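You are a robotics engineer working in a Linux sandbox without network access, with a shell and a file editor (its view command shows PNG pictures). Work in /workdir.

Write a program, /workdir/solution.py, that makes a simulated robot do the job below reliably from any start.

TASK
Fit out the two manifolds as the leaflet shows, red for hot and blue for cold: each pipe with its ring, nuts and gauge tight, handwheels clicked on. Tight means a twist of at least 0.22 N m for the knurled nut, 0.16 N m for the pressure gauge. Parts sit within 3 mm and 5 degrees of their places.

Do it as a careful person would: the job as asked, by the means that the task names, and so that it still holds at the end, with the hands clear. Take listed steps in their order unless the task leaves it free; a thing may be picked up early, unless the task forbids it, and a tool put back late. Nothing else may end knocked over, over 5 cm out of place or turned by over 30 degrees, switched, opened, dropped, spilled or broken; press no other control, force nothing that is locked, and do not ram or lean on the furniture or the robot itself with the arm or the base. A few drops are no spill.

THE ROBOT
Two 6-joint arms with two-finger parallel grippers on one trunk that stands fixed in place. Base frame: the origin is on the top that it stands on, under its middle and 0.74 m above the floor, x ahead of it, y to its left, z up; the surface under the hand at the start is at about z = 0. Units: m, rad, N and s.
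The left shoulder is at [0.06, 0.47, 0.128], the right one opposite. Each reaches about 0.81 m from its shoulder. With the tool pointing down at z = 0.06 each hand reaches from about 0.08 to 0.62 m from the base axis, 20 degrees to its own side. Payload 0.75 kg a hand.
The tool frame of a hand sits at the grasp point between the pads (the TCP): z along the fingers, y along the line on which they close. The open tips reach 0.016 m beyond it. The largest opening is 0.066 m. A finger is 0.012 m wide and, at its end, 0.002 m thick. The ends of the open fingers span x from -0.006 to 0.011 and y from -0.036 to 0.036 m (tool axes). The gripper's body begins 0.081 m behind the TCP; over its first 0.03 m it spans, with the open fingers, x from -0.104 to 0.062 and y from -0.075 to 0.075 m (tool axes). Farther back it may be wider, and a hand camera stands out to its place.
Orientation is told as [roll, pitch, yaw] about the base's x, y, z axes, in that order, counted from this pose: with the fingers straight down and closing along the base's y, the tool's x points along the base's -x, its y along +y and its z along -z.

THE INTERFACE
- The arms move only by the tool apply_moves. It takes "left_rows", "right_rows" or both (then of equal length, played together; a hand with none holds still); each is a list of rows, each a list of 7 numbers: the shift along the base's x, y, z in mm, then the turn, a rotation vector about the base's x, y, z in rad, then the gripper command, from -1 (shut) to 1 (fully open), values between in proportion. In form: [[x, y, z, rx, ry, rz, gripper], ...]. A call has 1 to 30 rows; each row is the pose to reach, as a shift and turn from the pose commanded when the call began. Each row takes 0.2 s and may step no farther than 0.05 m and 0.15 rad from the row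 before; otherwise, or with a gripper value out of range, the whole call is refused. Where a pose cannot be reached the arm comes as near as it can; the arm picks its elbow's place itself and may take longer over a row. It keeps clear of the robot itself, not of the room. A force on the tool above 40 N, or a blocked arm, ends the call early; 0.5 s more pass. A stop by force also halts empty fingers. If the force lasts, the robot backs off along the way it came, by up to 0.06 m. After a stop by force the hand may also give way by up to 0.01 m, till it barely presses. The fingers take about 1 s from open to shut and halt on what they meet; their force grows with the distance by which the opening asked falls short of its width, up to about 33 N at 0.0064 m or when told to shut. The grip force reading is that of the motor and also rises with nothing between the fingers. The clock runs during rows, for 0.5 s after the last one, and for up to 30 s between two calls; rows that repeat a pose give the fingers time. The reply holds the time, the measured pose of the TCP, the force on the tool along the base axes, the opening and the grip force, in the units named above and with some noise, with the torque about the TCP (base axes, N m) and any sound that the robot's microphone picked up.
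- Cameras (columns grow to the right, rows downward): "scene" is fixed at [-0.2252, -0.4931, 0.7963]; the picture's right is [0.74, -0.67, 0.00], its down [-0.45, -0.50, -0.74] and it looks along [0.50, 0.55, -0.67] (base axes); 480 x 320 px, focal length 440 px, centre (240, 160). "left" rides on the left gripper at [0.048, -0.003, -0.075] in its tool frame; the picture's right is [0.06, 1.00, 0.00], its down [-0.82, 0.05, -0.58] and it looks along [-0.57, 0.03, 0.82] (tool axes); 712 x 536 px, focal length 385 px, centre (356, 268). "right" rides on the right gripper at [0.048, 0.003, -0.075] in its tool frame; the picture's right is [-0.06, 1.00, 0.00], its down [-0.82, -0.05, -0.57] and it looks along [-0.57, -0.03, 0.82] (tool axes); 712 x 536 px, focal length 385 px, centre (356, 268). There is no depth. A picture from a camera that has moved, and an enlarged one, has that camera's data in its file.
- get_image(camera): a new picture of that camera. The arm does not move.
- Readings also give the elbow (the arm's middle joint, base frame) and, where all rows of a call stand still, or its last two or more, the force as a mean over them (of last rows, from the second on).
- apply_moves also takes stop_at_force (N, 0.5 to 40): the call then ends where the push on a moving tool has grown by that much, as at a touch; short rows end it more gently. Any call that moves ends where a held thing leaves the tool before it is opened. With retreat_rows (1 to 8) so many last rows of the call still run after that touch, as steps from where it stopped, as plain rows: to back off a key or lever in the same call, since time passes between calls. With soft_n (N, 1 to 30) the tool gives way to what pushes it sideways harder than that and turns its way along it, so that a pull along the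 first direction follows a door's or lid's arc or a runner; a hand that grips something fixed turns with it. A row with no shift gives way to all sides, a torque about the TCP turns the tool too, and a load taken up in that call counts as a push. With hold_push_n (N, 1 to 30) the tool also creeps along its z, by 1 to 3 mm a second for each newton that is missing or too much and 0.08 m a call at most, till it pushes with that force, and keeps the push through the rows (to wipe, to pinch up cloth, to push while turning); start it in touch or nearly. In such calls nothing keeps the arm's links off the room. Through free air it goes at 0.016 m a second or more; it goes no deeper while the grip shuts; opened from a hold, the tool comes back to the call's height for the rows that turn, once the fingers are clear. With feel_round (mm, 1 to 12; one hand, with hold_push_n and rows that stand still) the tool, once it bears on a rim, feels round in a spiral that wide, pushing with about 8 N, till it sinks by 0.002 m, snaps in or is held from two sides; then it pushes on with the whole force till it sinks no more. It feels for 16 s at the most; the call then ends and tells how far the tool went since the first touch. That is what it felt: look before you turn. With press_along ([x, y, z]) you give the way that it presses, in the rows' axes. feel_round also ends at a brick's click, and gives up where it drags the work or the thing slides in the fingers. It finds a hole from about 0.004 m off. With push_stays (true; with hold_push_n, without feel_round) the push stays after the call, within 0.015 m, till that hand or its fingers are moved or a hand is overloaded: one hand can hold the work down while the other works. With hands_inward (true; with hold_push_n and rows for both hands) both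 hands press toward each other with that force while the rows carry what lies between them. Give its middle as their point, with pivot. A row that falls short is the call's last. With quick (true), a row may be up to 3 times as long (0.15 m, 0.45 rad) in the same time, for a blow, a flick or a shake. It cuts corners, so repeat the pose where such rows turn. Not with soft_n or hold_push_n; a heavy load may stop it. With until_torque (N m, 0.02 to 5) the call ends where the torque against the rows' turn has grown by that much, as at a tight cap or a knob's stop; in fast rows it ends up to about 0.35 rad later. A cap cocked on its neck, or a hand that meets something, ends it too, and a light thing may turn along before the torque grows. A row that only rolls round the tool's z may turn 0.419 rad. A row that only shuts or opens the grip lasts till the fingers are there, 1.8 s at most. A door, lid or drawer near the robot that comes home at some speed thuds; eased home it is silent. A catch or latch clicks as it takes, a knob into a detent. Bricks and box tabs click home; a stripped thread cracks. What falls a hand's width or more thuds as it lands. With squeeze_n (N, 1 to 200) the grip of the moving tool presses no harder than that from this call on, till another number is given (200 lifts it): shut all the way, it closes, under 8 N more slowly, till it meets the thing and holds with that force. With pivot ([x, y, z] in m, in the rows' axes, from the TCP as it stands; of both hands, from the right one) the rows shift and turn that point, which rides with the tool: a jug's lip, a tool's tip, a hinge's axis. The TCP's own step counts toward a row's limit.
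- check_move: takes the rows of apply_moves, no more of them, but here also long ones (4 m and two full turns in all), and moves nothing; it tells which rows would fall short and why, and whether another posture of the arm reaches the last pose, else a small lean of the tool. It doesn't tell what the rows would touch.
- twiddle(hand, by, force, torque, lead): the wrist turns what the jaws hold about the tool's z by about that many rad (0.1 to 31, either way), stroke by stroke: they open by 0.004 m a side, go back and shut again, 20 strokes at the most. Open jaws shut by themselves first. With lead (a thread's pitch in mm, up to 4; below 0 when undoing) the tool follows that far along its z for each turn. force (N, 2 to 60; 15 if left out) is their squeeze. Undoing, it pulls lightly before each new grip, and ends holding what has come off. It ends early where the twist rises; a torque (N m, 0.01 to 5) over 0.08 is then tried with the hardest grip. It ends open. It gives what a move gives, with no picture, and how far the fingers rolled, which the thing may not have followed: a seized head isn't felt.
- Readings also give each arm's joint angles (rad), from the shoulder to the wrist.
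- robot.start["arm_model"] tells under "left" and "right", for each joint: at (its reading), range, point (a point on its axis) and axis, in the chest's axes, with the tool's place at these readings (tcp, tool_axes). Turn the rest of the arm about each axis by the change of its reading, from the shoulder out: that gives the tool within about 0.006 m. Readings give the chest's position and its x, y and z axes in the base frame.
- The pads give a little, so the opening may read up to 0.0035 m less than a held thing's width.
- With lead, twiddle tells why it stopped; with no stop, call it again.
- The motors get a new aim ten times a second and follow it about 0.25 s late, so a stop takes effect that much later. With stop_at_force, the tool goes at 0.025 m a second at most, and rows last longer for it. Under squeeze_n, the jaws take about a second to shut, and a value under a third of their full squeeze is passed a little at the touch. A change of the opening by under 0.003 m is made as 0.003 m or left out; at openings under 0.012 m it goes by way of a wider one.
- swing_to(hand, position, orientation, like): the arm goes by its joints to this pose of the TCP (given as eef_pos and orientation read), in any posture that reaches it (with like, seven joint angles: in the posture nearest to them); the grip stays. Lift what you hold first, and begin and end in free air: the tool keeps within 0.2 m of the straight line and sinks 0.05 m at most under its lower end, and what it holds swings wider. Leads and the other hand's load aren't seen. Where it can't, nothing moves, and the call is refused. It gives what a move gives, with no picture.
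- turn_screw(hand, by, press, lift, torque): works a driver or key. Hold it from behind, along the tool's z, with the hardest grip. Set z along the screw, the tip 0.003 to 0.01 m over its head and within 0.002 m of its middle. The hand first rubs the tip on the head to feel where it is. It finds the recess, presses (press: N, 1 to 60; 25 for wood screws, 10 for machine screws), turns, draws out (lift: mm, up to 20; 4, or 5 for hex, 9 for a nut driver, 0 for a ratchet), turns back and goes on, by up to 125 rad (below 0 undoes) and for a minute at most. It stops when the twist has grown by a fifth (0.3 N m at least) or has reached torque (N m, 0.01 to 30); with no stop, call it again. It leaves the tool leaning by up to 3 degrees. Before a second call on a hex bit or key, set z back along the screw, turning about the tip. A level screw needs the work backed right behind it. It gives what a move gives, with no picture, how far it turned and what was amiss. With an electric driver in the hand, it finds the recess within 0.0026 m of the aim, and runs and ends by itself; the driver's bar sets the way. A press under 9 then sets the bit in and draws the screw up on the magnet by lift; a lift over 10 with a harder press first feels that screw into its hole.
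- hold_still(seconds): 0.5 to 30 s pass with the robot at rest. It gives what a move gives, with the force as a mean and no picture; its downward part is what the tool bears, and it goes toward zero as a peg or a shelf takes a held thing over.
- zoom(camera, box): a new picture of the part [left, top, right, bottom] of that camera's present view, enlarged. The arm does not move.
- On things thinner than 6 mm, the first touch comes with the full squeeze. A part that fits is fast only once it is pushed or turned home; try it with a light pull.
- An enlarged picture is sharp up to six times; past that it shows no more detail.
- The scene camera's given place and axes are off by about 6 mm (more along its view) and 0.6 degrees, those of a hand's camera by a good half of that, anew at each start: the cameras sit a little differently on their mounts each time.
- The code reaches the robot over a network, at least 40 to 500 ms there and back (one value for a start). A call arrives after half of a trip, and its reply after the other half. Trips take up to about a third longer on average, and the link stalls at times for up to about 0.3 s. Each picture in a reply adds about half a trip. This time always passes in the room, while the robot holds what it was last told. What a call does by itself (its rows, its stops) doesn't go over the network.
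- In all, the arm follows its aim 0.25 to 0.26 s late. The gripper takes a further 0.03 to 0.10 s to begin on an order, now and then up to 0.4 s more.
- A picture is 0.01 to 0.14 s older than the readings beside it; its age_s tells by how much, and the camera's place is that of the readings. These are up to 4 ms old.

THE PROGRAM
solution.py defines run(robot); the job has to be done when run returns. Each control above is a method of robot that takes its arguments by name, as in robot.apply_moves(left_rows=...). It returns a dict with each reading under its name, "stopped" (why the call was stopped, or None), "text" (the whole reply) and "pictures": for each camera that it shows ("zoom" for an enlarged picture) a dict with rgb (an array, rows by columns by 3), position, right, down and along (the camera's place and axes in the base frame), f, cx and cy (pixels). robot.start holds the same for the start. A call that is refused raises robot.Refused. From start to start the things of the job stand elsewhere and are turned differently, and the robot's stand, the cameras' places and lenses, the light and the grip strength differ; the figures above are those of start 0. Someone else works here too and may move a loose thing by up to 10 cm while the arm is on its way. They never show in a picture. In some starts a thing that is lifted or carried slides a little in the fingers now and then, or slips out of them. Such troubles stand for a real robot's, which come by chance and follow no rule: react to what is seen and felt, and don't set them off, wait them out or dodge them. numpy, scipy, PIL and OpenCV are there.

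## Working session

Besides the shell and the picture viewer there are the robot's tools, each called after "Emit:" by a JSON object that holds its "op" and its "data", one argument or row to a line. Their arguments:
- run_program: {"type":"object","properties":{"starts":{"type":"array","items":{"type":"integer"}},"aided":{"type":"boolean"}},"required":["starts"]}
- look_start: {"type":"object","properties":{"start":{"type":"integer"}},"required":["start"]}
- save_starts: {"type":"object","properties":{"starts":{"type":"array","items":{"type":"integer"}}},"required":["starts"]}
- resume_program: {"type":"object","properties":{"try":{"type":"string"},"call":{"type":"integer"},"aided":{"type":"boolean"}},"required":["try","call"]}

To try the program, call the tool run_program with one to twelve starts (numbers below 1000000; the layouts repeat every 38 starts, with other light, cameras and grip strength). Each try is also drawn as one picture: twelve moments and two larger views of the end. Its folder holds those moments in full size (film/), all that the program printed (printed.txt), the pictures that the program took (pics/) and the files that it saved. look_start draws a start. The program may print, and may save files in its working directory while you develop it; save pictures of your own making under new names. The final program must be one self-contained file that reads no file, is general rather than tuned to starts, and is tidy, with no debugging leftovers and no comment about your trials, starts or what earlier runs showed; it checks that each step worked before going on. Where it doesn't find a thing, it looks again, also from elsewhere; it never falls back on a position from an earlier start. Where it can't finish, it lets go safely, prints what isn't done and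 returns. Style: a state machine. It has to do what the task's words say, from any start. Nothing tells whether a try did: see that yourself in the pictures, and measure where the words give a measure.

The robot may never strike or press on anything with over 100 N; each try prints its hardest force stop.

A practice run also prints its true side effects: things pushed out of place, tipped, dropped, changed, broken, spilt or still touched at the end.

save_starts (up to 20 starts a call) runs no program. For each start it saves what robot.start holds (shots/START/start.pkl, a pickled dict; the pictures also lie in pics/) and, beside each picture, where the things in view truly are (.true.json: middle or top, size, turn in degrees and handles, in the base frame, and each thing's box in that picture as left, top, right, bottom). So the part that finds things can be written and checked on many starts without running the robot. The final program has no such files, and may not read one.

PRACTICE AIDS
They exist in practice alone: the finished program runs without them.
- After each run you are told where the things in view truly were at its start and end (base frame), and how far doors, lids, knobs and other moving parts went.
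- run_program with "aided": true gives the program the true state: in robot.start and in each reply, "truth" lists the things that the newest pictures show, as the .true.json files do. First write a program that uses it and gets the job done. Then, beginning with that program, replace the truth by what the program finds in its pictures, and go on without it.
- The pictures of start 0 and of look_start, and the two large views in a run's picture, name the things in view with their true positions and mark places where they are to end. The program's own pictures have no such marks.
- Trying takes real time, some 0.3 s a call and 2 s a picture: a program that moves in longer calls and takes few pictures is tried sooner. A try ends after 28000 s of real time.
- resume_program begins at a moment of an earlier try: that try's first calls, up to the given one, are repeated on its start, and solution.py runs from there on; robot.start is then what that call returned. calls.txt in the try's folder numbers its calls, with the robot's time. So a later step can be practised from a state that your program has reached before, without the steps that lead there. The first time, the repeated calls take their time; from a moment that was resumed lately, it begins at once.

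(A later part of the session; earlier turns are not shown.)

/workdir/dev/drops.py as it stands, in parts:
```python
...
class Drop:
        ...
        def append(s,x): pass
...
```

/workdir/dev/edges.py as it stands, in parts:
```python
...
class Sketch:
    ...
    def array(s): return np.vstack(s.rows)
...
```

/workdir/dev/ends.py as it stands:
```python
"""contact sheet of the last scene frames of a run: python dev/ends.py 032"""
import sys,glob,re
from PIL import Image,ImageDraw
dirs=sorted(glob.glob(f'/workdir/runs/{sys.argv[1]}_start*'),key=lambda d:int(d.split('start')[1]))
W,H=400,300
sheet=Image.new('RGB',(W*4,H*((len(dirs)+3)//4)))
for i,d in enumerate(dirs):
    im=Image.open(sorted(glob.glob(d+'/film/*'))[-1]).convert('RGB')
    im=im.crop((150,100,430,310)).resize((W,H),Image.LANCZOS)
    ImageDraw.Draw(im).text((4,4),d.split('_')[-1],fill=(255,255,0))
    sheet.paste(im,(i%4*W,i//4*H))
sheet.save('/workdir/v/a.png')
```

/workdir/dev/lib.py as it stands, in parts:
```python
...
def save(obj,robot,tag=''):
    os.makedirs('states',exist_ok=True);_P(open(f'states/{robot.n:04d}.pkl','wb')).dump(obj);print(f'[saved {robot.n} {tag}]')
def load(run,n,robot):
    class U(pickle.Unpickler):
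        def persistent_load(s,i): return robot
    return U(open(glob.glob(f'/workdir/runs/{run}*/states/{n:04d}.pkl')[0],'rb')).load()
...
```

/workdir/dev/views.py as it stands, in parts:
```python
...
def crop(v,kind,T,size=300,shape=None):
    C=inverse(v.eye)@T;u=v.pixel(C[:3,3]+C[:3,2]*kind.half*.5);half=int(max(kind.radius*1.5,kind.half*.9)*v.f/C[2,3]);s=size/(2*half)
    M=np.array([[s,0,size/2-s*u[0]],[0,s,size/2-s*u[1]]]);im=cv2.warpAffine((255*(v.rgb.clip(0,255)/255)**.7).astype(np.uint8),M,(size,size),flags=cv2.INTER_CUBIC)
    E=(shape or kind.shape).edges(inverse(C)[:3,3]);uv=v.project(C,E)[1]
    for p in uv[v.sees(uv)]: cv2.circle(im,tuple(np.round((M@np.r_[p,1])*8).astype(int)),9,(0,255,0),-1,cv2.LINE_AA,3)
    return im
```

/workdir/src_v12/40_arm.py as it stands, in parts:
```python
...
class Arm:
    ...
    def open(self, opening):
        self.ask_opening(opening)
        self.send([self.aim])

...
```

Emit:
{"op": "run_program", "data": {
  "starts": [350,351,352,353,354,355,356,357,358,359,360,361]
}}

```text
start 350: the program ran to its end; ended at 1326 s after 603 calls; force stops 0; side effects: none; picture: runs/045_start350/film.png
truly, at the start (base frame, m): pipe stub middle [0.265, 0.365, 0.044], turned -90.0 degrees; copper ring middle [0.329, 0.421, 0.005], turned -2.0 degrees; pipe stub middle [0.385, 0.365, 0.044], turned -90.0 degrees; copper ring middle [0.519, 0.307, 0.005], turned 155.0 degrees; pipe stub middle [0.445, 0.365, 0.044], turned -90.0 degrees; copper ring middle [0.461, 0.261, 0.005], turned -2.0 degrees; pipe stub middle [0.325, 0.365, 0.044], turned -90.0 degrees; copper ring middle [0.448, 0.176, 0.005], turned -130.0 degrees; knurled nut middle [0.159, 0.021, 0.013], turned 17.0 degrees; knurled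 nut middle [0.204, -0.161, 0.013], turned -145.0 degrees; knurled nut middle [0.502, -0.25, 0.013], turned -155.0 degrees; knurled nut middle [0.175, -0.08, 0.013], turned 18.0 degrees; valve handwheel middle [0.506, 0.025, 0.01], turned 7.0 degrees; valve handwheel middle [0.363, -0.22, 0.01], turned 157.0 degrees; pressure gauge middle [0.443, -0.154, 0.019], turned 178.0 degrees; subpanel cover middle [0.403, -0.41, 0.016], turned -180.0 degrees
truly, at the end (base frame, m): pipe stub middle [0.361, 0.105, 0.1], turned -120.0 degrees; pipe stub middle [0.361, 0.17, 0.1], turned -133.0 degrees; pipe stub middle [0.269, 0.105, 0.1], turned -134.0 degrees; pipe stub middle [0.269, 0.17, 0.1], turned -135.0 degrees; knurled nut middle [0.361, 0.105, 0.082], turned 102.0 degrees; knurled nut middle [0.269, 0.105, 0.082], turned -48.0 degrees; knurled nut middle [0.269, 0.17, 0.082], turned 3.0 degrees; knurled nut middle [0.361, 0.17, 0.082], turned -110.0 degrees; valve handwheel middle [0.361, 0.24, 0.09], turned -37.0 degrees; valve handwheel middle [0.269, 0.24, 0.09], turned 143.0 degrees; pressure gauge middle [0.269, 0.025, 0.087], turned -53.0 degrees; subpanel cover middle [0.403, -0.41, 0.016], turned -180.0 degrees; cable entry middle [0.225, -0.29, 0.017], turned -90.0 degrees; breaker schedule card middle [0.622, -0.355, 0.059], turned -90.0 degrees

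start 351: the program ran to its end; ended at 1100 s after 648 calls; force stops 0; side effects: none; picture: runs/045_start351/film.png
truly, at the start (base frame, m): pipe stub middle [0.265, 0.365, 0.044], turned -90.0 degrees; copper ring middle [0.448, 0.433, 0.005], turned -172.0 degrees; pipe stub middle [0.385, 0.365, 0.044], turned -90.0 degrees; pipe stub middle [0.445, 0.365, 0.044], turned -90.0 degrees; copper ring middle [0.501, 0.509, 0.005], turned 62.0 degrees; pipe stub middle [0.325, 0.365, 0.044], turned -90.0 degrees; copper ring middle [0.369, 0.528, 0.005], turned -120.0 degrees; knurled nut middle [0.287, -0.075, 0.013], turned 25.0 degrees; knurled nut middle [0.57, -0.186, 0.013], turned -43.0 degrees; knurled nut middle [0.156, 0.147, 0.013], turned 105.0 degrees; knurled nut middle [0.148, -0.111, 0.013], turned 16.0 degrees; valve handwheel middle [0.392, -0.082, 0.01], turned 68.0 degrees; valve handwheel middle [0.154, 0.083, 0.01], turned 156.0 degrees; pressure gauge middle [0.377, -0.223, 0.019], turned -8.0 degrees; cable entry middle [0.225, -0.36, 0.017], turned -90.0 degrees; subpanel cover middle [0.403, -0.41, 0.016], turned -180.0 degrees
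truly, at the end (base frame, m): pipe stub middle [0.361, 0.17, 0.1], turned -120.0 degrees; pipe stub middle [0.361, 0.105, 0.1], turned -120.0 degrees; pipe stub middle [0.269, 0.169, 0.1], turned -120.0 degrees; pipe stub middle [0.269, 0.105, 0.1], turned -135.0 degrees; knurled nut middle [0.269, 0.105, 0.082], turned 79.0 degrees; knurled nut middle [0.269, 0.17, 0.082], turned 85.0 degrees; knurled nut middle [0.361, 0.105, 0.082], turned -171.0 degrees; knurled nut middle [0.361, 0.17, 0.082], turned 23.0 degrees; valve handwheel middle [0.361, 0.24, 0.09], turned 53.0 degrees; valve handwheel middle [0.269, 0.24, 0.09], turned 171.0 degrees; pressure gauge middle [0.269, 0.025, 0.087], turned 143.0 degrees; subpanel cover middle [0.403, -0.41, 0.016], turned -180.0 degrees; cable entry middle [0.225, -0.36, 0.017], turned -90.0 degrees; cable entry middle [0.225, -0.29, 0.017], turned -90.0 degrees; breaker schedule card middle [0.622, -0.355, 0.059], turned -90.0 degrees
Backing off from "grasp": something is in the way

start 352: the program ran to its end; ended at 1213 s after 631 calls; force stops 0; side effects: none; picture: runs/045_start352/film.png
truly, at the start (base frame, m): pipe stub middle [0.265, 0.365, 0.044], turned -90.0 degrees; copper ring middle [0.262, 0.321, 0.005], turned 8.0 degrees; pipe stub middle [0.385, 0.365, 0.044], turned -90.0 degrees; copper ring middle [0.469, 0.405, 0.005], turned -107.0 degrees; pipe stub middle [0.445, 0.365, 0.044], turned -90.0 degrees; copper ring middle [0.471, 0.247, 0.005], turned -68.0 degrees; pipe stub middle [0.325, 0.365, 0.044], turned -90.0 degrees; copper ring middle [0.394, 0.486, 0.005], turned 179.0 degrees; knurled nut middle [0.453, 0.168, 0.013], turned 27.0 degrees; knurled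 nut middle [0.232, -0.219, 0.013], turned 39.0 degrees; knurled nut middle [0.12, 0.051, 0.013], turned 123.0 degrees; knurled nut middle [0.396, -0.23, 0.013], turned -144.0 degrees; valve handwheel middle [0.315, -0.122, 0.01], turned -147.0 degrees; valve handwheel middle [0.49, 0.088, 0.01], turned -44.0 degrees; pressure gauge middle [0.395, -0.058, 0.019], turned 13.0 degrees; subpanel cover middle [0.403, -0.41, 0.016], turned -180.0 degrees
truly, at the end (base frame, m): pipe stub middle [0.361, 0.17, 0.1], turned -136.0 degrees; pipe stub middle [0.361, 0.105, 0.1], turned -121.0 degrees; pipe stub middle [0.269, 0.105, 0.1], turned -133.0 degrees; pipe stub middle [0.269, 0.17, 0.1], turned -132.0 degrees; knurled nut middle [0.361, 0.105, 0.082], turned 79.0 degrees; knurled nut middle [0.269, 0.105, 0.082], turned 106.0 degrees; knurled nut middle [0.361, 0.17, 0.082], turned 25.0 degrees; knurled nut middle [0.269, 0.17, 0.082], turned -175.0 degrees; valve handwheel middle [0.361, 0.24, 0.09], turned -132.0 degrees; valve handwheel middle [0.269, 0.24, 0.09], turned 3.0 degrees; pressure gauge middle [0.269, 0.025, 0.087], turned 65.0 degrees; subpanel cover middle [0.403, -0.41, 0.016], turned -180.0 degrees; cable entry middle [0.225, -0.29, 0.017], turned -90.0 degrees; breaker schedule card middle [0.622, -0.355, 0.059], turned -90.0 degrees; leaflet middle [0.643, 0.194, 0.133], turned -90.0 degrees; leaflet middle [0.654, -0.68, 0.133], turned -90.0 degrees
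Backing off from "set_down": stopped in row 6 (right hand): the held thing left the tool; the commanded pose is now the measured one

start 353: the program ran to its end; ended at 991 s after 614 calls; force stops 0; side effects: none; picture: runs/045_start353/film.png
truly, at the start (base frame, m): pipe stub middle [0.265, 0.415, 0.044], turned -90.0 degrees; copper ring middle [0.136, 0.366, 0.005], turned 9.0 degrees; pipe stub middle [0.385, 0.415, 0.044], turned -90.0 degrees; copper ring middle [0.441, 0.513, 0.005], turned -140.0 degrees; pipe stub middle [0.445, 0.415, 0.044], turned -90.0 degrees; copper ring middle [0.149, 0.307, 0.005], turned 40.0 degrees; pipe stub middle [0.325, 0.415, 0.044], turned -90.0 degrees; copper ring middle [0.509, 0.469, 0.005], turned -28.0 degrees; knurled nut middle [0.479, 0.233, 0.013], turned -101.0 degrees; knurled nut middle [0.228, -0.089, 0.013], turned 24.0 degrees; knurled nut middle [0.402, -0.071, 0.013], turned 86.0 degrees; knurled nut middle [0.39, -0.194, 0.013], turned -142.0 degrees; valve handwheel middle [0.131, 0.137, 0.01], turned -162.0 degrees; valve handwheel middle [0.468, 0.138, 0.01], turned 156.0 degrees; pressure gauge middle [0.469, 0.003, 0.019], turned 87.0 degrees; subpanel cover middle [0.403, -0.36, 0.016], turned -180.0 degrees
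truly, at the end (base frame, m): pipe stub middle [0.361, 0.155, 0.1], turned -120.0 degrees; pipe stub middle [0.361, 0.22, 0.1], turned -136.0 degrees; pipe stub middle [0.269, 0.22, 0.1], turned -134.0 degrees; pipe stub middle [0.269, 0.155, 0.1], turned -135.0 degrees; knurled nut middle [0.361, 0.22, 0.082], turned 70.0 degrees; knurled nut middle [0.361, 0.155, 0.082], turned 135.0 degrees; knurled nut middle [0.269, 0.155, 0.082], turned 137.0 degrees; knurled nut middle [0.269, 0.22, 0.082], turned 107.0 degrees; valve handwheel middle [0.361, 0.29, 0.09], turned -147.0 degrees; valve handwheel middle [0.269, 0.29, 0.09], turned -174.0 degrees; pressure gauge middle [0.269, 0.075, 0.087], turned 154.0 degrees; subpanel cover middle [0.403, -0.36, 0.016], turned -180.0 degrees; cable entry middle [0.225, -0.24, 0.017], turned -90.0 degrees; breaker schedule card middle [0.622, -0.305, 0.059], turned -90.0 degrees; leaflet middle [0.654, -0.63, 0.133], turned -90.0 degrees; leaflet middle [0.644, 0.246, 0.133], turned -91.0 degrees

start 354: the program ran to its end; ended at 967 s after 593 calls; force stops 0; side effects: none; picture: runs/045_start354/film.png
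truly, at the start (base frame, m): pipe stub middle [0.265, 0.365, 0.044], turned -90.0 degrees; pipe stub middle [0.385, 0.365, 0.044], turned -90.0 degrees; copper ring middle [0.27, 0.427, 0.005], turned 30.0 degrees; pipe stub middle [0.445, 0.365, 0.044], turned -90.0 degrees; copper ring middle [0.486, 0.297, 0.005], turned 65.0 degrees; pipe stub middle [0.325, 0.365, 0.044], turned -90.0 degrees; knurled nut middle [0.156, 0.143, 0.013], turned -12.0 degrees; knurled nut middle [0.137, -0.078, 0.013], turned -55.0 degrees; knurled nut middle [0.182, -0.003, 0.013], turned 92.0 degrees; knurled nut middle [0.437, 0.0, 0.013], turned -43.0 degrees; valve handwheel middle [0.39, -0.159, 0.01], turned -3.0 degrees; valve handwheel middle [0.477, 0.153, 0.01], turned 80.0 degrees; pressure gauge middle [0.262, -0.179, 0.019], turned 136.0 degrees; neutral bar middle [0.225, -0.465, 0.012], turned 0.0 degrees; cable entry middle [0.225, -0.36, 0.017], turned -90.0 degrees; subpanel cover middle [0.403, -0.41, 0.016], turned -180.0 degrees
truly, at the end (base frame, m): pipe stub middle [0.361, 0.105, 0.1], turned -120.0 degrees; pipe stub middle [0.361, 0.171, 0.1], turned -130.0 degrees; pipe stub middle [0.269, 0.17, 0.1], turned -135.0 degrees; pipe stub middle [0.269, 0.105, 0.1], turned -135.0 degrees; knurled nut middle [0.361, 0.105, 0.082], turned 161.0 degrees; knurled nut middle [0.361, 0.17, 0.082], turned -122.0 degrees; knurled nut middle [0.269, 0.105, 0.082], turned 39.0 degrees; knurled nut middle [0.269, 0.17, 0.082], turned -126.0 degrees; valve handwheel middle [0.361, 0.24, 0.09], turned -2.0 degrees; valve handwheel middle [0.269, 0.24, 0.09], turned 110.0 degrees; pressure gauge middle [0.269, 0.025, 0.087], turned -147.0 degrees; subpanel cover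 middle [0.403, -0.41, 0.016], turned -180.0 degrees; neutral bar middle [0.225, -0.465, 0.012], turned 0.0 degrees; cable entry middle [0.225, -0.29, 0.017], turned -90.0 degrees; breaker schedule card middle [0.622, -0.355, 0.059], turned -90.0 degrees

start 355: the program ran to its end; ended at 1128 s after 668 calls; force stops 0; side effects: none; picture: runs/045_start355/film.png
truly, at the start (base frame, m): pipe stub middle [0.265, 0.365, 0.044], turned -90.0 degrees; copper ring middle [0.381, 0.419, 0.005], turned 32.0 degrees; pipe stub middle [0.385, 0.365, 0.044], turned -90.0 degrees; copper ring middle [0.511, 0.268, 0.005], turned 67.0 degrees; pipe stub middle [0.445, 0.365, 0.044], turned -90.0 degrees; pipe stub middle [0.325, 0.365, 0.044], turned -90.0 degrees; copper ring middle [0.515, 0.11, 0.005], turned 31.0 degrees; knurled nut middle [0.292, -0.079, 0.013], turned 161.0 degrees; knurled nut middle [0.455, -0.037, 0.013], turned 129.0 degrees; knurled nut middle [0.434, 0.248, 0.013], turned 154.0 degrees; knurled nut middle [0.157, -0.009, 0.013], turned -55.0 degrees; valve handwheel middle [0.349, -0.247, 0.01], turned 170.0 degrees; valve handwheel middle [0.377, -0.074, 0.01], turned 33.0 degrees; pressure gauge middle [0.498, 0.156, 0.019], turned 105.0 degrees; neutral bar middle [0.225, -0.465, 0.012], turned 0.0 degrees; cable entry middle [0.225, -0.36, 0.017], turned -90.0 degrees
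truly, at the end (base frame, m): pipe stub middle [0.36, 0.105, 0.1], turned -118.0 degrees; pipe stub middle [0.361, 0.17, 0.1], turned -137.0 degrees; pipe stub middle [0.269, 0.17, 0.1], turned -133.0 degrees; pipe stub middle [0.269, 0.105, 0.1], turned -135.0 degrees; knurled nut middle [0.269, 0.17, 0.082], turned 154.0 degrees; knurled nut middle [0.269, 0.105, 0.082], turned 156.0 degrees; knurled nut middle [0.361, 0.17, 0.082], turned -139.0 degrees; knurled nut middle [0.361, 0.105, 0.082], turned 70.0 degrees; valve handwheel middle [0.361, 0.24, 0.09], turned -142.0 degrees; valve handwheel middle [0.269, 0.24, 0.09], turned 18.0 degrees; pressure gauge middle [0.269, 0.025, 0.087], turned -86.0 degrees; subpanel cover middle [0.403, -0.41, 0.016], turned -180.0 degrees; neutral bar middle [0.225, -0.465, 0.012], turned 0.0 degrees; cable entry middle [0.225, -0.36, 0.017], turned -90.0 degrees; cable entry middle [0.225, -0.29, 0.017], turned -90.0 degrees; breaker schedule card middle [0.622, -0.355, 0.059], turned -90.0 degrees
Backing off from "tighten": it is not tight

start 356: the program ran to its end; ended at 1124 s after 622 calls; force stops 0; side effects: none; picture: runs/045_start356/film.png
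truly, at the start (base frame, m): pipe stub middle [0.265, 0.365, 0.044], turned -90.0 degrees; copper ring middle [0.193, 0.116, 0.005], turned -29.0 degrees; pipe stub middle [0.385, 0.365, 0.044], turned -90.0 degrees; copper ring middle [0.125, 0.294, 0.005], turned 104.0 degrees; pipe stub middle [0.445, 0.365, 0.044], turned -90.0 degrees; copper ring middle [0.453, 0.254, 0.005], turned -32.0 degrees; pipe stub middle [0.325, 0.365, 0.044], turned -90.0 degrees; copper ring middle [0.41, 0.485, 0.005], turned -162.0 degrees; knurled nut middle [0.247, -0.207, 0.013], turned -94.0 degrees; knurled nut middle [0.39, -0.175, 0.013], turned -152.0 degrees; knurled nut middle [0.418, -0.056, 0.013], turned 172.0 degrees; knurled nut middle [0.179, -0.086, 0.013], turned -169.0 degrees; valve handwheel middle [0.488, 0.023, 0.01], turned -61.0 degrees; valve handwheel middle [0.589, -0.144, 0.01], turned 17.0 degrees; pressure gauge middle [0.423, 0.153, 0.019], turned -152.0 degrees; subpanel cover middle [0.403, -0.41, 0.016], turned -180.0 degrees
truly, at the end (base frame, m): pipe stub middle [0.361, 0.105, 0.1], turned -120.0 degrees; pipe stub middle [0.361, 0.17, 0.1], turned -135.0 degrees; pipe stub middle [0.269, 0.105, 0.1], turned -139.0 degrees; pipe stub middle [0.269, 0.17, 0.1], turned -135.0 degrees; knurled nut middle [0.269, 0.105, 0.082], turned -12.0 degrees; knurled nut middle [0.269, 0.17, 0.082], turned -40.0 degrees; knurled nut middle [0.361, 0.17, 0.082], turned 77.0 degrees; knurled nut middle [0.361, 0.105, 0.082], turned -86.0 degrees; valve handwheel middle [0.361, 0.24, 0.09], turned -99.0 degrees; valve handwheel middle [0.269, 0.24, 0.09], turned -173.0 degrees; pressure gauge middle [0.269, 0.025, 0.087], turned 106.0 degrees;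 subpanel cover middle [0.403, -0.41, 0.016], turned -180.0 degrees; cable entry middle [0.225, -0.29, 0.017], turned -90.0 degrees; breaker schedule card middle [0.622, -0.355, 0.059], turned -90.0 degrees

start 357: the program ran to its end; ended at 1030 s after 628 calls; force stops 1, the hardest at 40 N; side effects: none; picture: runs/045_start357/film.png
truly, at the start (base frame, m): pipe stub middle [0.265, 0.365, 0.044], turned -90.0 degrees; copper ring middle [0.268, 0.468, 0.005], turned -135.0 degrees; pipe stub middle [0.385, 0.365, 0.044], turned -90.0 degrees; copper ring middle [0.164, 0.218, 0.005], turned 167.0 degrees; pipe stub middle [0.445, 0.365, 0.044], turned -90.0 degrees; copper ring middle [0.092, 0.32, 0.005], turned 69.0 degrees; pipe stub middle [0.325, 0.365, 0.044], turned -90.0 degrees; copper ring middle [0.528, 0.298, 0.005], turned 45.0 degrees; knurled nut middle [0.321, -0.179, 0.013], turned 148.0 degrees; knurled nut middle [0.422, -0.257, 0.013], turned -81.0 degrees; knurled nut middle [0.514, 0.063, 0.013], turned 94.0 degrees; knurled nut middle [0.463, 0.202, 0.013], turned 72.0 degrees; valve handwheel middle [0.247, -0.179, 0.01], turned 103.0 degrees; valve handwheel middle [0.454, -0.02, 0.01], turned 87.0 degrees; pressure gauge middle [0.454, -0.174, 0.019], turned -16.0 degrees; subpanel cover middle [0.403, -0.41, 0.016], turned -180.0 degrees
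truly, at the end (base frame, m): pipe stub middle [0.361, 0.17, 0.1], turned -136.0 degrees; pipe stub middle [0.361, 0.105, 0.1], turned -120.0 degrees; pipe stub middle [0.269, 0.105, 0.1], turned -135.0 degrees; pipe stub middle [0.269, 0.17, 0.1], turned -135.0 degrees; knurled nut middle [0.269, 0.105, 0.082], turned -131.0 degrees; knurled nut middle [0.269, 0.17, 0.082], turned 95.0 degrees; knurled nut middle [0.361, 0.17, 0.082], turned -19.0 degrees; knurled nut middle [0.361, 0.105, 0.082], turned 65.0 degrees; valve handwheel middle [0.361, 0.24, 0.09], turned 147.0 degrees; valve handwheel middle [0.269, 0.24, 0.09], turned 71.0 degrees; pressure gauge middle [0.269, 0.025, 0.087], turned -21.0 degrees; subpanel cover middle [0.403, -0.41, 0.016], turned -180.0 degrees; cable entry middle [0.225, -0.29, 0.017], turned -90.0 degrees; breaker schedule card middle [0.622, -0.355, 0.059], turned -90.0 degrees; leaflet middle [0.654, -0.68, 0.133], turned -90.0 degrees
Backing off from "set_down": stopped in row 2 (right hand): the force on the tool passed its limit at 40 N (the readings are from after the stop); the commanded pose is now the measured one

start 358: the program ran to its end; ended at 1158 s after 656 calls; force stops 0; side effects: none; picture: runs/045_start358/film.png
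truly, at the start (base frame, m): pipe stub middle [0.265, 0.365, 0.044], turned -90.0 degrees; copper ring middle [0.17, 0.209, 0.005], turned -41.0 degrees; pipe stub middle [0.385, 0.365, 0.044], turned -90.0 degrees; copper ring middle [0.558, 0.394, 0.005], turned 13.0 degrees; pipe stub middle [0.445, 0.365, 0.044], turned -90.0 degrees; copper ring middle [0.09, 0.281, 0.005], turned -152.0 degrees; pipe stub middle [0.325, 0.365, 0.044], turned -90.0 degrees; copper ring middle [0.631, 0.416, 0.005], turned -134.0 degrees; knurled nut middle [0.113, 0.034, 0.013], turned -31.0 degrees; knurled nut middle [0.14, -0.027, 0.013], turned 50.0 degrees; knurled nut middle [0.322, -0.112, 0.013], turned 18.0 degrees; knurled nut middle [0.574, -0.193, 0.013], turned -121.0 degrees; valve handwheel middle [0.48, 0.096, 0.01], turned 146.0 degrees; valve handwheel middle [0.477, -0.042, 0.01], turned 58.0 degrees; pressure gauge middle [0.398, -0.203, 0.019], turned 23.0 degrees; subpanel cover middle [0.403, -0.41, 0.016], turned -180.0 degrees
truly, at the end (base frame, m): pipe stub middle [0.361, 0.17, 0.1], turned -121.0 degrees; pipe stub middle [0.361, 0.105, 0.1], turned -121.0 degrees; pipe stub middle [0.269, 0.17, 0.1], turned -136.0 degrees; pipe stub middle [0.269, 0.105, 0.1], turned -133.0 degrees; knurled nut middle [0.361, 0.17, 0.082], turned 36.0 degrees; knurled nut middle [0.361, 0.105, 0.082], turned -43.0 degrees; knurled nut middle [0.269, 0.105, 0.082], turned 99.0 degrees; knurled nut middle [0.269, 0.17, 0.082], turned -35.0 degrees; valve handwheel middle [0.361, 0.24, 0.09], turned -169.0 degrees; valve handwheel middle [0.269, 0.24, 0.09], turned 57.0 degrees; pressure gauge middle [0.269, 0.025, 0.087], turned -150.0 degrees; subpanel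 cover middle [0.403, -0.41, 0.016], turned -180.0 degrees; breaker schedule card middle [0.622, -0.355, 0.059], turned -90.0 degrees; leaflet middle [0.654, -0.68, 0.133], turned -90.0 degrees

start 359: the program ran to its end; ended at 1561 s after 767 calls; force stops 0; side effects: none; picture: runs/045_start359/film.png
truly, at the start (base frame, m): pipe stub middle [0.265, 0.365, 0.044], turned -90.0 degrees; pipe stub middle [0.385, 0.365, 0.044], turned -90.0 degrees; pipe stub middle [0.445, 0.365, 0.044], turned -90.0 degrees; pipe stub middle [0.325, 0.365, 0.044], turned -90.0 degrees; copper ring middle [0.5, 0.171, 0.005], turned -110.0 degrees; knurled nut middle [0.426, -0.182, 0.013], turned -2.0 degrees; knurled nut middle [0.485, 0.115, 0.013], turned -173.0 degrees; knurled nut middle [0.144, 0.231, 0.013], turned 28.0 degrees; knurled nut middle [0.167, -0.013, 0.013], turned -95.0 degrees; valve handwheel middle [0.353, -0.205, 0.01], turned 163.0 degrees; valve handwheel middle [0.484, 0.052, 0.01], turned 117.0 degrees; pressure gauge middle [0.174, -0.114, 0.019], turned -94.0 degrees; neutral bar middle [0.225, -0.465, 0.012], turned 0.0 degrees; cable entry middle [0.225, -0.36, 0.017], turned -90.0 degrees; subpanel cover middle [0.403, -0.41, 0.016], turned -180.0 degrees; breaker schedule card middle [0.622, -0.355, 0.059], turned -90.0 degrees
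truly, at the end (base frame, m): pipe stub middle [0.361, 0.105, 0.1], turned -105.0 degrees; pipe stub middle [0.361, 0.17, 0.1], turned -138.0 degrees; pipe stub middle [0.269, 0.105, 0.1], turned -135.0 degrees; pipe stub middle [0.269, 0.17, 0.1], turned -131.0 degrees; knurled nut middle [0.269, 0.17, 0.082], turned 84.0 degrees; knurled nut middle [0.269, 0.105, 0.082], turned -9.0 degrees; knurled nut middle [0.361, 0.105, 0.082], turned -57.0 degrees; knurled nut middle [0.361, 0.17, 0.082], turned 153.0 degrees; valve handwheel middle [0.361, 0.24, 0.09], turned -22.0 degrees; valve handwheel middle [0.269, 0.24, 0.09], turned 87.0 degrees; pressure gauge middle [0.269, 0.025, 0.087], turned -36.0 degrees; subpanel cover middle [0.403, -0.41, 0.016], turned -180.0 degrees; neutral bar middle [0.225, -0.465, 0.012], turned 0.0 degrees; cable entry middle [0.225, -0.36, 0.017], turned -90.0 degrees; breaker schedule card middle [0.622, -0.355, 0.059], turned -90.0 degrees
Backing off from "insert": the part did not go in
Backing off from "tighten": it is not tight

start 360: the program ran to its end; ended at 1004 s after 608 calls; force stops 0; side effects: none; picture: runs/045_start360/film.png
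truly, at the start (base frame, m): pipe stub middle [0.265, 0.365, 0.044], turned -90.0 degrees; copper ring middle [0.285, 0.561, 0.005], turned -132.0 degrees; pipe stub middle [0.385, 0.365, 0.044], turned -90.0 degrees; copper ring middle [0.084, 0.319, 0.005], turned 11.0 degrees; pipe stub middle [0.445, 0.365, 0.044], turned -90.0 degrees; copper ring middle [0.489, 0.312, 0.005], turned -128.0 degrees; pipe stub middle [0.325, 0.365, 0.044], turned -90.0 degrees; copper ring middle [0.35, 0.449, 0.005], turned -76.0 degrees; knurled nut middle [0.122, 0.041, 0.013], turned -78.0 degrees; knurled nut middle [0.497, -0.215, 0.013], turned -143.0 degrees; knurled nut middle [0.476, 0.218, 0.013], turned -117.0 degrees; knurled nut middle [0.099, -0.047, 0.013], turned -176.0 degrees; valve handwheel middle [0.223, -0.044, 0.01], turned 68.0 degrees; valve handwheel middle [0.185, 0.171, 0.01], turned -26.0 degrees; pressure gauge middle [0.292, -0.219, 0.019], turned 126.0 degrees; cable entry middle [0.225, -0.36, 0.017], turned -90.0 degrees
truly, at the end (base frame, m): pipe stub middle [0.361, 0.105, 0.1], turned -105.0 degrees; pipe stub middle [0.361, 0.17, 0.1], turned -135.0 degrees; pipe stub middle [0.269, 0.105, 0.1], turned -135.0 degrees; pipe stub middle [0.269, 0.17, 0.1], turned -134.0 degrees; knurled nut middle [0.361, 0.105, 0.082], turned -101.0 degrees; knurled nut middle [0.269, 0.17, 0.082], turned -46.0 degrees; knurled nut middle [0.361, 0.17, 0.082], turned 152.0 degrees; knurled nut middle [0.269, 0.105, 0.082], turned 102.0 degrees; valve handwheel middle [0.361, 0.24, 0.09], turned -51.0 degrees; valve handwheel middle [0.269, 0.24, 0.09], turned -163.0 degrees; pressure gauge middle [0.269, 0.025, 0.087], turned -136.0 degrees; subpanel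 cover middle [0.403, -0.41, 0.016], turned -180.0 degrees; breaker schedule card middle [0.622, -0.355, 0.059], turned -90.0 degrees; leaflet middle [0.643, 0.2, 0.133], turned -90.0 degrees; leaflet middle [0.654, -0.68, 0.133], turned -90.0 degrees

start 361: the program ran to its end; ended at 1108 s after 681 calls; force stops 0; side effects: none; picture: runs/045_start361/film.png
truly, at the start (base frame, m): pipe stub middle [0.265, 0.315, 0.044], turned -90.0 degrees; copper ring middle [0.124, 0.323, 0.005], turned 81.0 degrees; pipe stub middle [0.385, 0.315, 0.044], turned -90.0 degrees; copper ring middle [0.194, 0.294, 0.005], turned 40.0 degrees; pipe stub middle [0.445, 0.315, 0.044], turned -90.0 degrees; copper ring middle [0.471, 0.182, 0.005], turned -133.0 degrees; pipe stub middle [0.325, 0.315, 0.044], turned -90.0 degrees; copper ring middle [0.433, 0.39, 0.005], turned -107.0 degrees; knurled nut middle [0.177, -0.006, 0.013], turned 109.0 degrees; knurled nut middle [0.292, -0.134, 0.013], turned 9.0 degrees; knurled nut middle [0.496, -0.001, 0.013], turned -160.0 degrees; knurled nut middle [0.403, -0.096, 0.013], turned 168.0 degrees; valve handwheel middle [0.31, -0.207, 0.01], turned 72.0 degrees; valve handwheel middle [0.542, -0.234, 0.01], turned 23.0 degrees; pressure gauge middle [0.199, -0.13, 0.019], turned -105.0 degrees; subpanel cover middle [0.403, -0.46, 0.016], turned -180.0 degrees
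truly, at the end (base frame, m): pipe stub middle [0.361, 0.055, 0.1], turned -137.0 degrees; pipe stub middle [0.361, 0.12, 0.1], turned -134.0 degrees; pipe stub middle [0.269, 0.12, 0.1], turned -132.0 degrees; pipe stub middle [0.269, 0.056, 0.1], turned -120.0 degrees; knurled nut middle [0.361, 0.055, 0.082], turned 161.0 degrees; knurled nut middle [0.269, 0.055, 0.082], turned 47.0 degrees; knurled nut middle [0.361, 0.12, 0.082], turned 73.0 degrees; knurled nut middle [0.269, 0.12, 0.082], turned -140.0 degrees; valve handwheel middle [0.361, 0.19, 0.09], turned 128.0 degrees; valve handwheel middle [0.269, 0.19, 0.09], turned -7.0 degrees; pressure gauge middle [0.269, -0.025, 0.087], turned -96.0 degrees; subpanel cover middle [0.403, -0.46, 0.016], turned -180.0 degrees; breaker schedule card middle [0.622, -0.405, 0.059], turned -90.0 degrees
```

```bash
cd /workdir; python dev/ends.py 045; cmp solution.py fallback_v12.py; awk 'length>120' solution.py | wc -l; head -30 solution.py; grep -n "print(\|import \|pickle\|truth" solution.py
```

```text
0
"""Fits out the two manifolds: pipes, rings, nuts, handwheels and last the gauge.

The hand cameras find the manifold plate, which also serves to calibrate the arms, and then the loose parts.
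A state machine brings each part to its seat and checks it there. Lengths are in m, angles in rad, forces in N.
"""
import collections
import functools
import itertools

import cv2
import numpy as np
from scipy.spatial.transform import Rotation

MM = 0.001
X, Y, Z = np.eye(3)
DOWN = np.diag([-1.0, 1.0, -1.0])
SPINS = np.arange(0, 2 * np.pi, np.pi / 12)
CIRCLE = np.outer(np.cos(SPINS), X) + np.outer(np.sin(SPINS), Y)


# ---------------------------------------------------------------- geometry

def norm(v):
    return np.linalg.norm(v, axis=-1)


def unit(v):
    return v / (norm(v)[..., None] + 1e-12)


6:import collections
7:import functools
8:import itertools
10:import cv2
11:import numpy as np
12:from scipy.spatial.transform import Rotation
1526:                print(f'Backing off from "{state.__name__}": {trouble}')
2051:            print('Not done:', seat.name)
```

View /workdir/v/a.png

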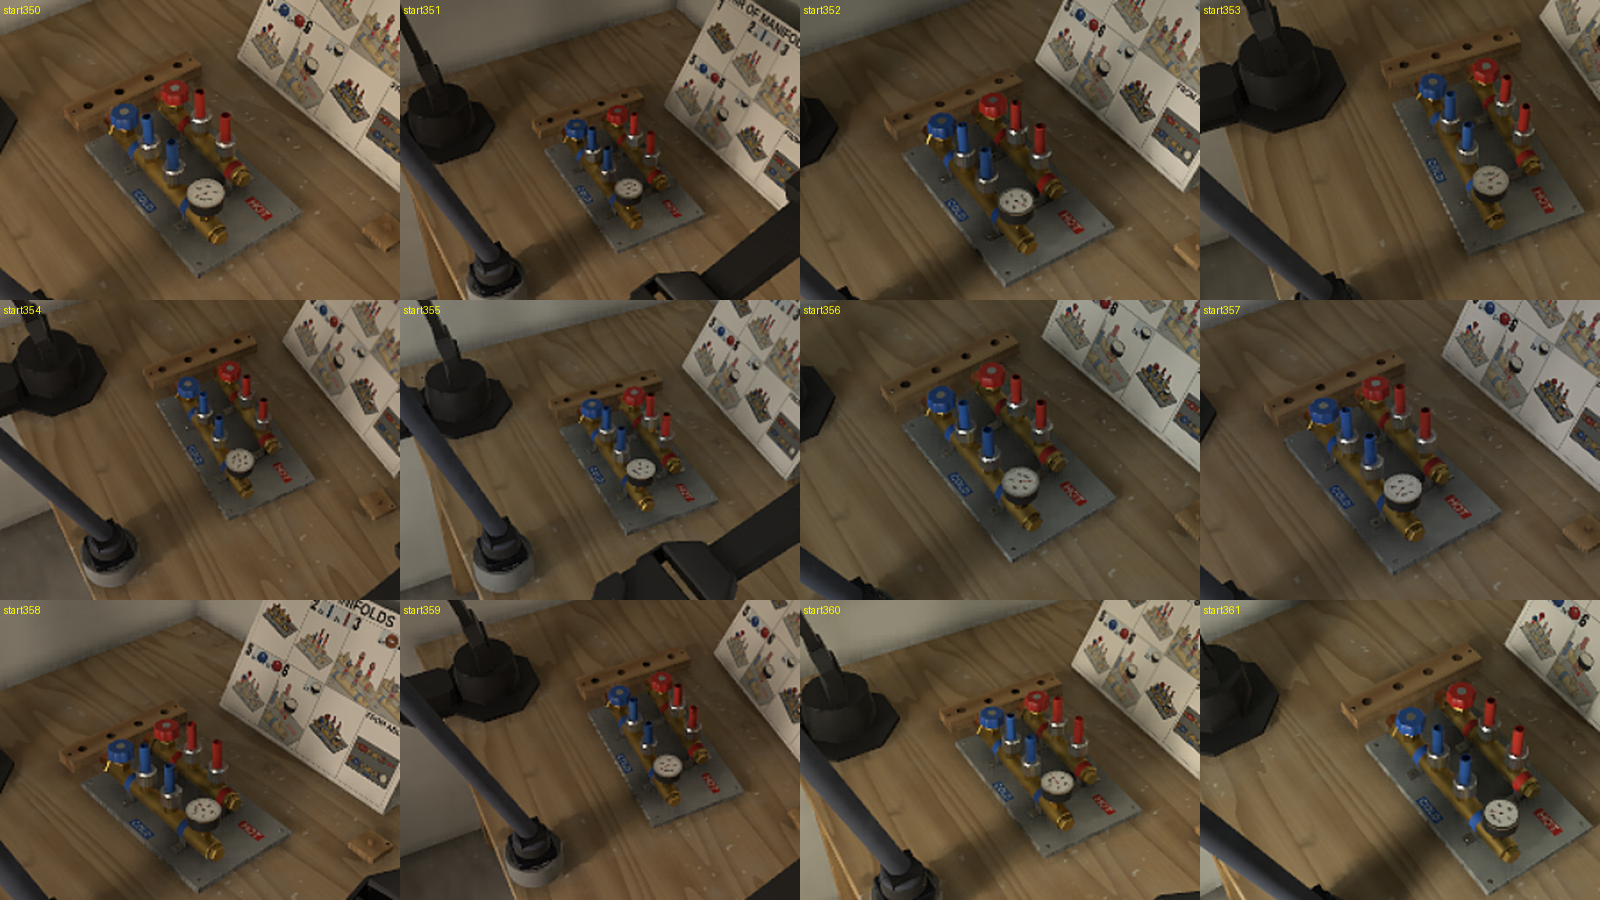

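```bash
cd /workdir; cat runs/045_start350/pics/006_left.json; cat > dev/ringsheet.py <<'E'
import glob,json,numpy as np
from PIL import Image,ImageDraw
runs=sorted(glob.glob('/workdir/runs/04[345]_start*'));S=130
sheet=Image.new('RGB',(S*12,S*12))
for k,run in enumerate(runs):
    fs=sorted(glob.glob(run+'/pics/*_left.png'));ns=[int(f.split('/')[-1][:3]) for f in fs];picked=[]
    for i in range(1,len(fs)):
        c=json.load(open(fs[i][:-3]+'json'));p=np.array(c['position']);a=np.array(c['along']);d=np.array(c['down'])
        z=.82*a-.58*d;x=-.57*a-.82*d;tcp=p+.075*z-.048*x
        if ns[i]-ns[i-1]>=8 and z[2]<-.97 and .14<tcp[2]<.2 and .22<tcp[0]<.41: picked.append((ns[i],fs[i],tcp))
    picked=[p for p in picked if p[2][2]<min(q[2][2] for q in picked)+.03]
    rings=picked[4:8] if len(picked)>=8 else picked[-4:]
    if len(picked)!=8: print(run[-3:],[(p[0],round(p[2][2],3)) for p in picked])
    for j,(n,f,t) in enumerate(rings):
        im=Image.open(f).convert('RGB').crop((266,50,446,230)).resize((S,S),Image.LANCZOS)
        im=Image.fromarray((255*(np.array(im)/255)**.7).astype(np.uint8));ImageDraw.Draw(im).text((2,2),f'{run[-3:]}:{n}',fill=(255,255,0))
        sheet.paste(im,((k%3*4+j)*S,k//3*S))
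sheet.save('/workdir/v/a.png')
E
python dev/ringsheet.py
```

```text
{"position": [0.1907, 0.1967, 0.3767], "right": [-0.0589, 0.9983, 0.0018], "down": [0.8198, 0.0473, 0.5707], "along": [0.5696, 0.035, -0.8212], "f": 385.1, "cx": 356.0, "cy": 268.0, "age_s": 0.034}324 [(63, np.float64(0.189)), (74, np.float64(0.161)), (84, np.float64(0.189)), (95, np.float64(0.16)), (131, np.float64(0.19)), (155, np.float64(0.171)), (183, np.float64(0.17)), (217, np.float64(0.171)), (238, np.float64(0.17)), (251, np.float64(0.177))]
328 [(65, np.float64(0.194)), (88, np.float64(0.191)), (109, np.float64(0.193)), (132, np.float64(0.193)), (160, np.float64(0.169)), (173, np.float64(0.175)), (193, np.float64(0.174)), (223, np.float64(0.173)), (235, np.float64(0.178)), (253, np.float64(0.175))]
329 [(60, np.float64(0.187)), (83, np.float64(0.188)), (104, np.float64(0.188)), (115, np.float64(0.159)), (125, np.float64(0.188)), (146, np.float64(0.167)), (169, np.float64(0.167)), (190, np.float64(0.167)), (211, np.float64(0.167))]
331 [(67, np.float64(0.187)), (88, np.float64(0.188)), (108, np.float64(0.188)), (119, np.float64(0.16)), (133, np.float64(0.187)), (167, np.float64(0.169)), (194, np.float64(0.169)), (216, np.float64(0.168)), (237, np.float64(0.169)), (398, np.float64(0.183))]
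333 [(68, np.float64(0.188)), (90, np.float64(0.188)), (100, np.float64(0.159)), (112, np.float64(0.188)), (136, np.float64(0.187)), (157, np.float64(0.167)), (180, np.float64(0.168)), (207, np.float64(0.168)), (232, np.float64(0.169))]
334 [(75, np.float64(0.187)), (97, np.float64(0.184)), (108, np.float64(0.158)), (119, np.float64(0.188)), (144, np.float64(0.187)), (167, np.float64(0.167)), (190, np.float64(0.167)), (212, np.float64(0.167)), (276, np.float64(0.167)), (375, np.float64(0.177))]
335 [(52, np.float64(0.159)), (65, np.float64(0.187)), (89, np.float64(0.187)), (113, np.float64(0.185)), (132, np.float64(0.186)), (154, np.float64(0.167)), (166, np.float64(0.17)), (180, np.float64(0.165)), (203, np.float64(0.165)), (225, np.float64(0.165))]
336 [(63, np.float64(0.189)), (84, np.float64(0.188)), (94, np.float64(0.159)), (127, np.float64(0.188)), (150, np.float64(0.171)), (173, np.float64(0.168)), (199, np.float64(0.169)), (221, np.float64(0.167)), (231, np.float64(0.18))]
337 [(50, np.float64(0.161)), (77, np.float64(0.159)), (161, np.float64(0.169)), (181, np.float64(0.169)), (201, np.float64(0.17)), (226, np.float64(0.17))]
341 [(76, np.float64(0.16)), (101, np.float64(0.156)), (163, np.float64(0.17)), (189, np.float64(0.171)), (199, np.float64(0.174)), (217, np.float64(0.171)), (241, np.float64(0.169))]
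343 [(86, np.float64(0.16)), (101, np.float64(0.187)), (126, np.float64(0.187)), (137, np.float64(0.16)), (147, np.float64(0.188)), (170, np.float64(0.163)), (181, np.float64(0.171)), (199, np.float64(0.168)), (223, np.float64(0.169)), (248, np.float64(0.171))]
344 [(67, np.float64(0.189)), (77, np.float64(0.161)), (94, np.float64(0.19)), (118, np.float64(0.189)), (187, np.float64(0.171)), (215, np.float64(0.169)), (228, np.float64(0.174)), (248, np.float64(0.174)), (275, np.float64(0.168))]
346 [(64, np.float64(0.191)), (84, np.float64(0.191)), (110, np.float64(0.191)), (129, np.float64(0.19)), (163, np.float64(0.171)), (184, np.float64(0.171)), (203, np.float64(0.17)), (227, np.float64(0.169)), (320, np.float64(0.178))]
347 [(67, np.float64(0.188)), (93, np.float64(0.187)), (104, np.float64(0.16)), (121, np.float64(0.187)), (146, np.float64(0.187)), (160, np.float64(0.173)), (175, np.float64(0.168)), (198, np.float64(0.168)), (222, np.float64(0.168)), (244, np.float64(0.167))]
348 [(79, np.float64(0.189)), (100, np.float64(0.188)), (121, np.float64(0.189)), (141, np.float64(0.188)), (165, np.float64(0.17)), (190, np.float64(0.169)), (215, np.float64(0.169)), (236, np.float64(0.171)), (425, np.float64(0.179))]
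349 [(67, np.float64(0.19)), (90, np.float64(0.19)), (100, np.float64(0.162)), (111, np.float64(0.19)), (132, np.float64(0.19)), (153, np.float64(0.17)), (178, np.float64(0.17)), (202, np.float64(0.171)), (226, np.float64(0.171))]
351 [(67, np.float64(0.187)), (90, np.float64(0.189)), (113, np.float64(0.19)), (133, np.float64(0.19)), (144, np.float64(0.172)), (160, np.float64(0.168)), (182, np.float64(0.166)), (193, np.float64(0.171)), (208, np.float64(0.168)), (230, np.float64(0.167))]
352 [(66, np.float64(0.186)), (76, np.float64(0.16)), (87, np.float64(0.186)), (107, np.float64(0.187)), (117, np.float64(0.158)), (128, np.float64(0.187)), (150, np.float64(0.17)), (179, np.float64(0.169)), (204, np.float64(0.168)), (224, np.float64(0.167)), (458, np.float64(0.174))]
353 [(61, np.float64(0.185)), (82, np.float64(0.185)), (104, np.float64(0.189)), (124, np.float64(0.188)), (146, np.float64(0.167)), (169, np.float64(0.166)), (192, np.float64(0.166)), (218, np.float64(0.167)), (229, np.float64(0.174))]
354 [(94, np.float64(0.191)), (107, np.float64(0.162)), (147, np.float64(0.191)), (170, np.float64(0.172)), (191, np.float64(0.168)), (215, np.float64(0.169)), (238, np.float64(0.169))]
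355 [(72, np.float64(0.188)), (91, np.float64(0.188)), (117, np.float64(0.189)), (136, np.float64(0.189)), (159, np.float64(0.172)), (172, np.float64(0.174)), (186, np.float64(0.171)), (209, np.float64(0.172)), (246, np.float64(0.17)), (256, np.float64(0.177)), (482, np.float64(0.176))]
358 [(79, np.float64(0.192)), (99, np.float64(0.19)), (117, np.float64(0.19)), (136, np.float64(0.191)), (150, np.float64(0.172)), (162, np.float64(0.167)), (184, np.float64(0.166)), (207, np.float64(0.166)), (233, np.float64(0.168))]
359 [(102, np.float64(0.162)), (118, np.float64(0.184)), (129, np.float64(0.159)), (141, np.float64(0.187)), (151, np.float64(0.159)), (167, np.float64(0.187)), (179, np.float64(0.173)), (193, np.float64(0.171)), (215, np.float64(0.169)), (237, np.float64(0.169)), (261, np.float64(0.168)), (271, np.float64(0.178)), (437, np.float64(0.172)), (465, np.float64(0.182))]
360 [(68, np.float64(0.187)), (87, np.float64(0.187)), (109, np.float64(0.188)), (132, np.float64(0.187)), (157, np.float64(0.168)), (170, np.float64(0.173)), (184, np.float64(0.168)), (207, np.float64(0.168)), (230, np.float64(0.169))]
361 [(49, np.float64(0.16)), (137, np.float64(0.189)), (147, np.float64(0.173)), (166, np.float64(0.169)), (196, np.float64(0.169)), (219, np.float64(0.17)), (244, np.float64(0.17))]
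```

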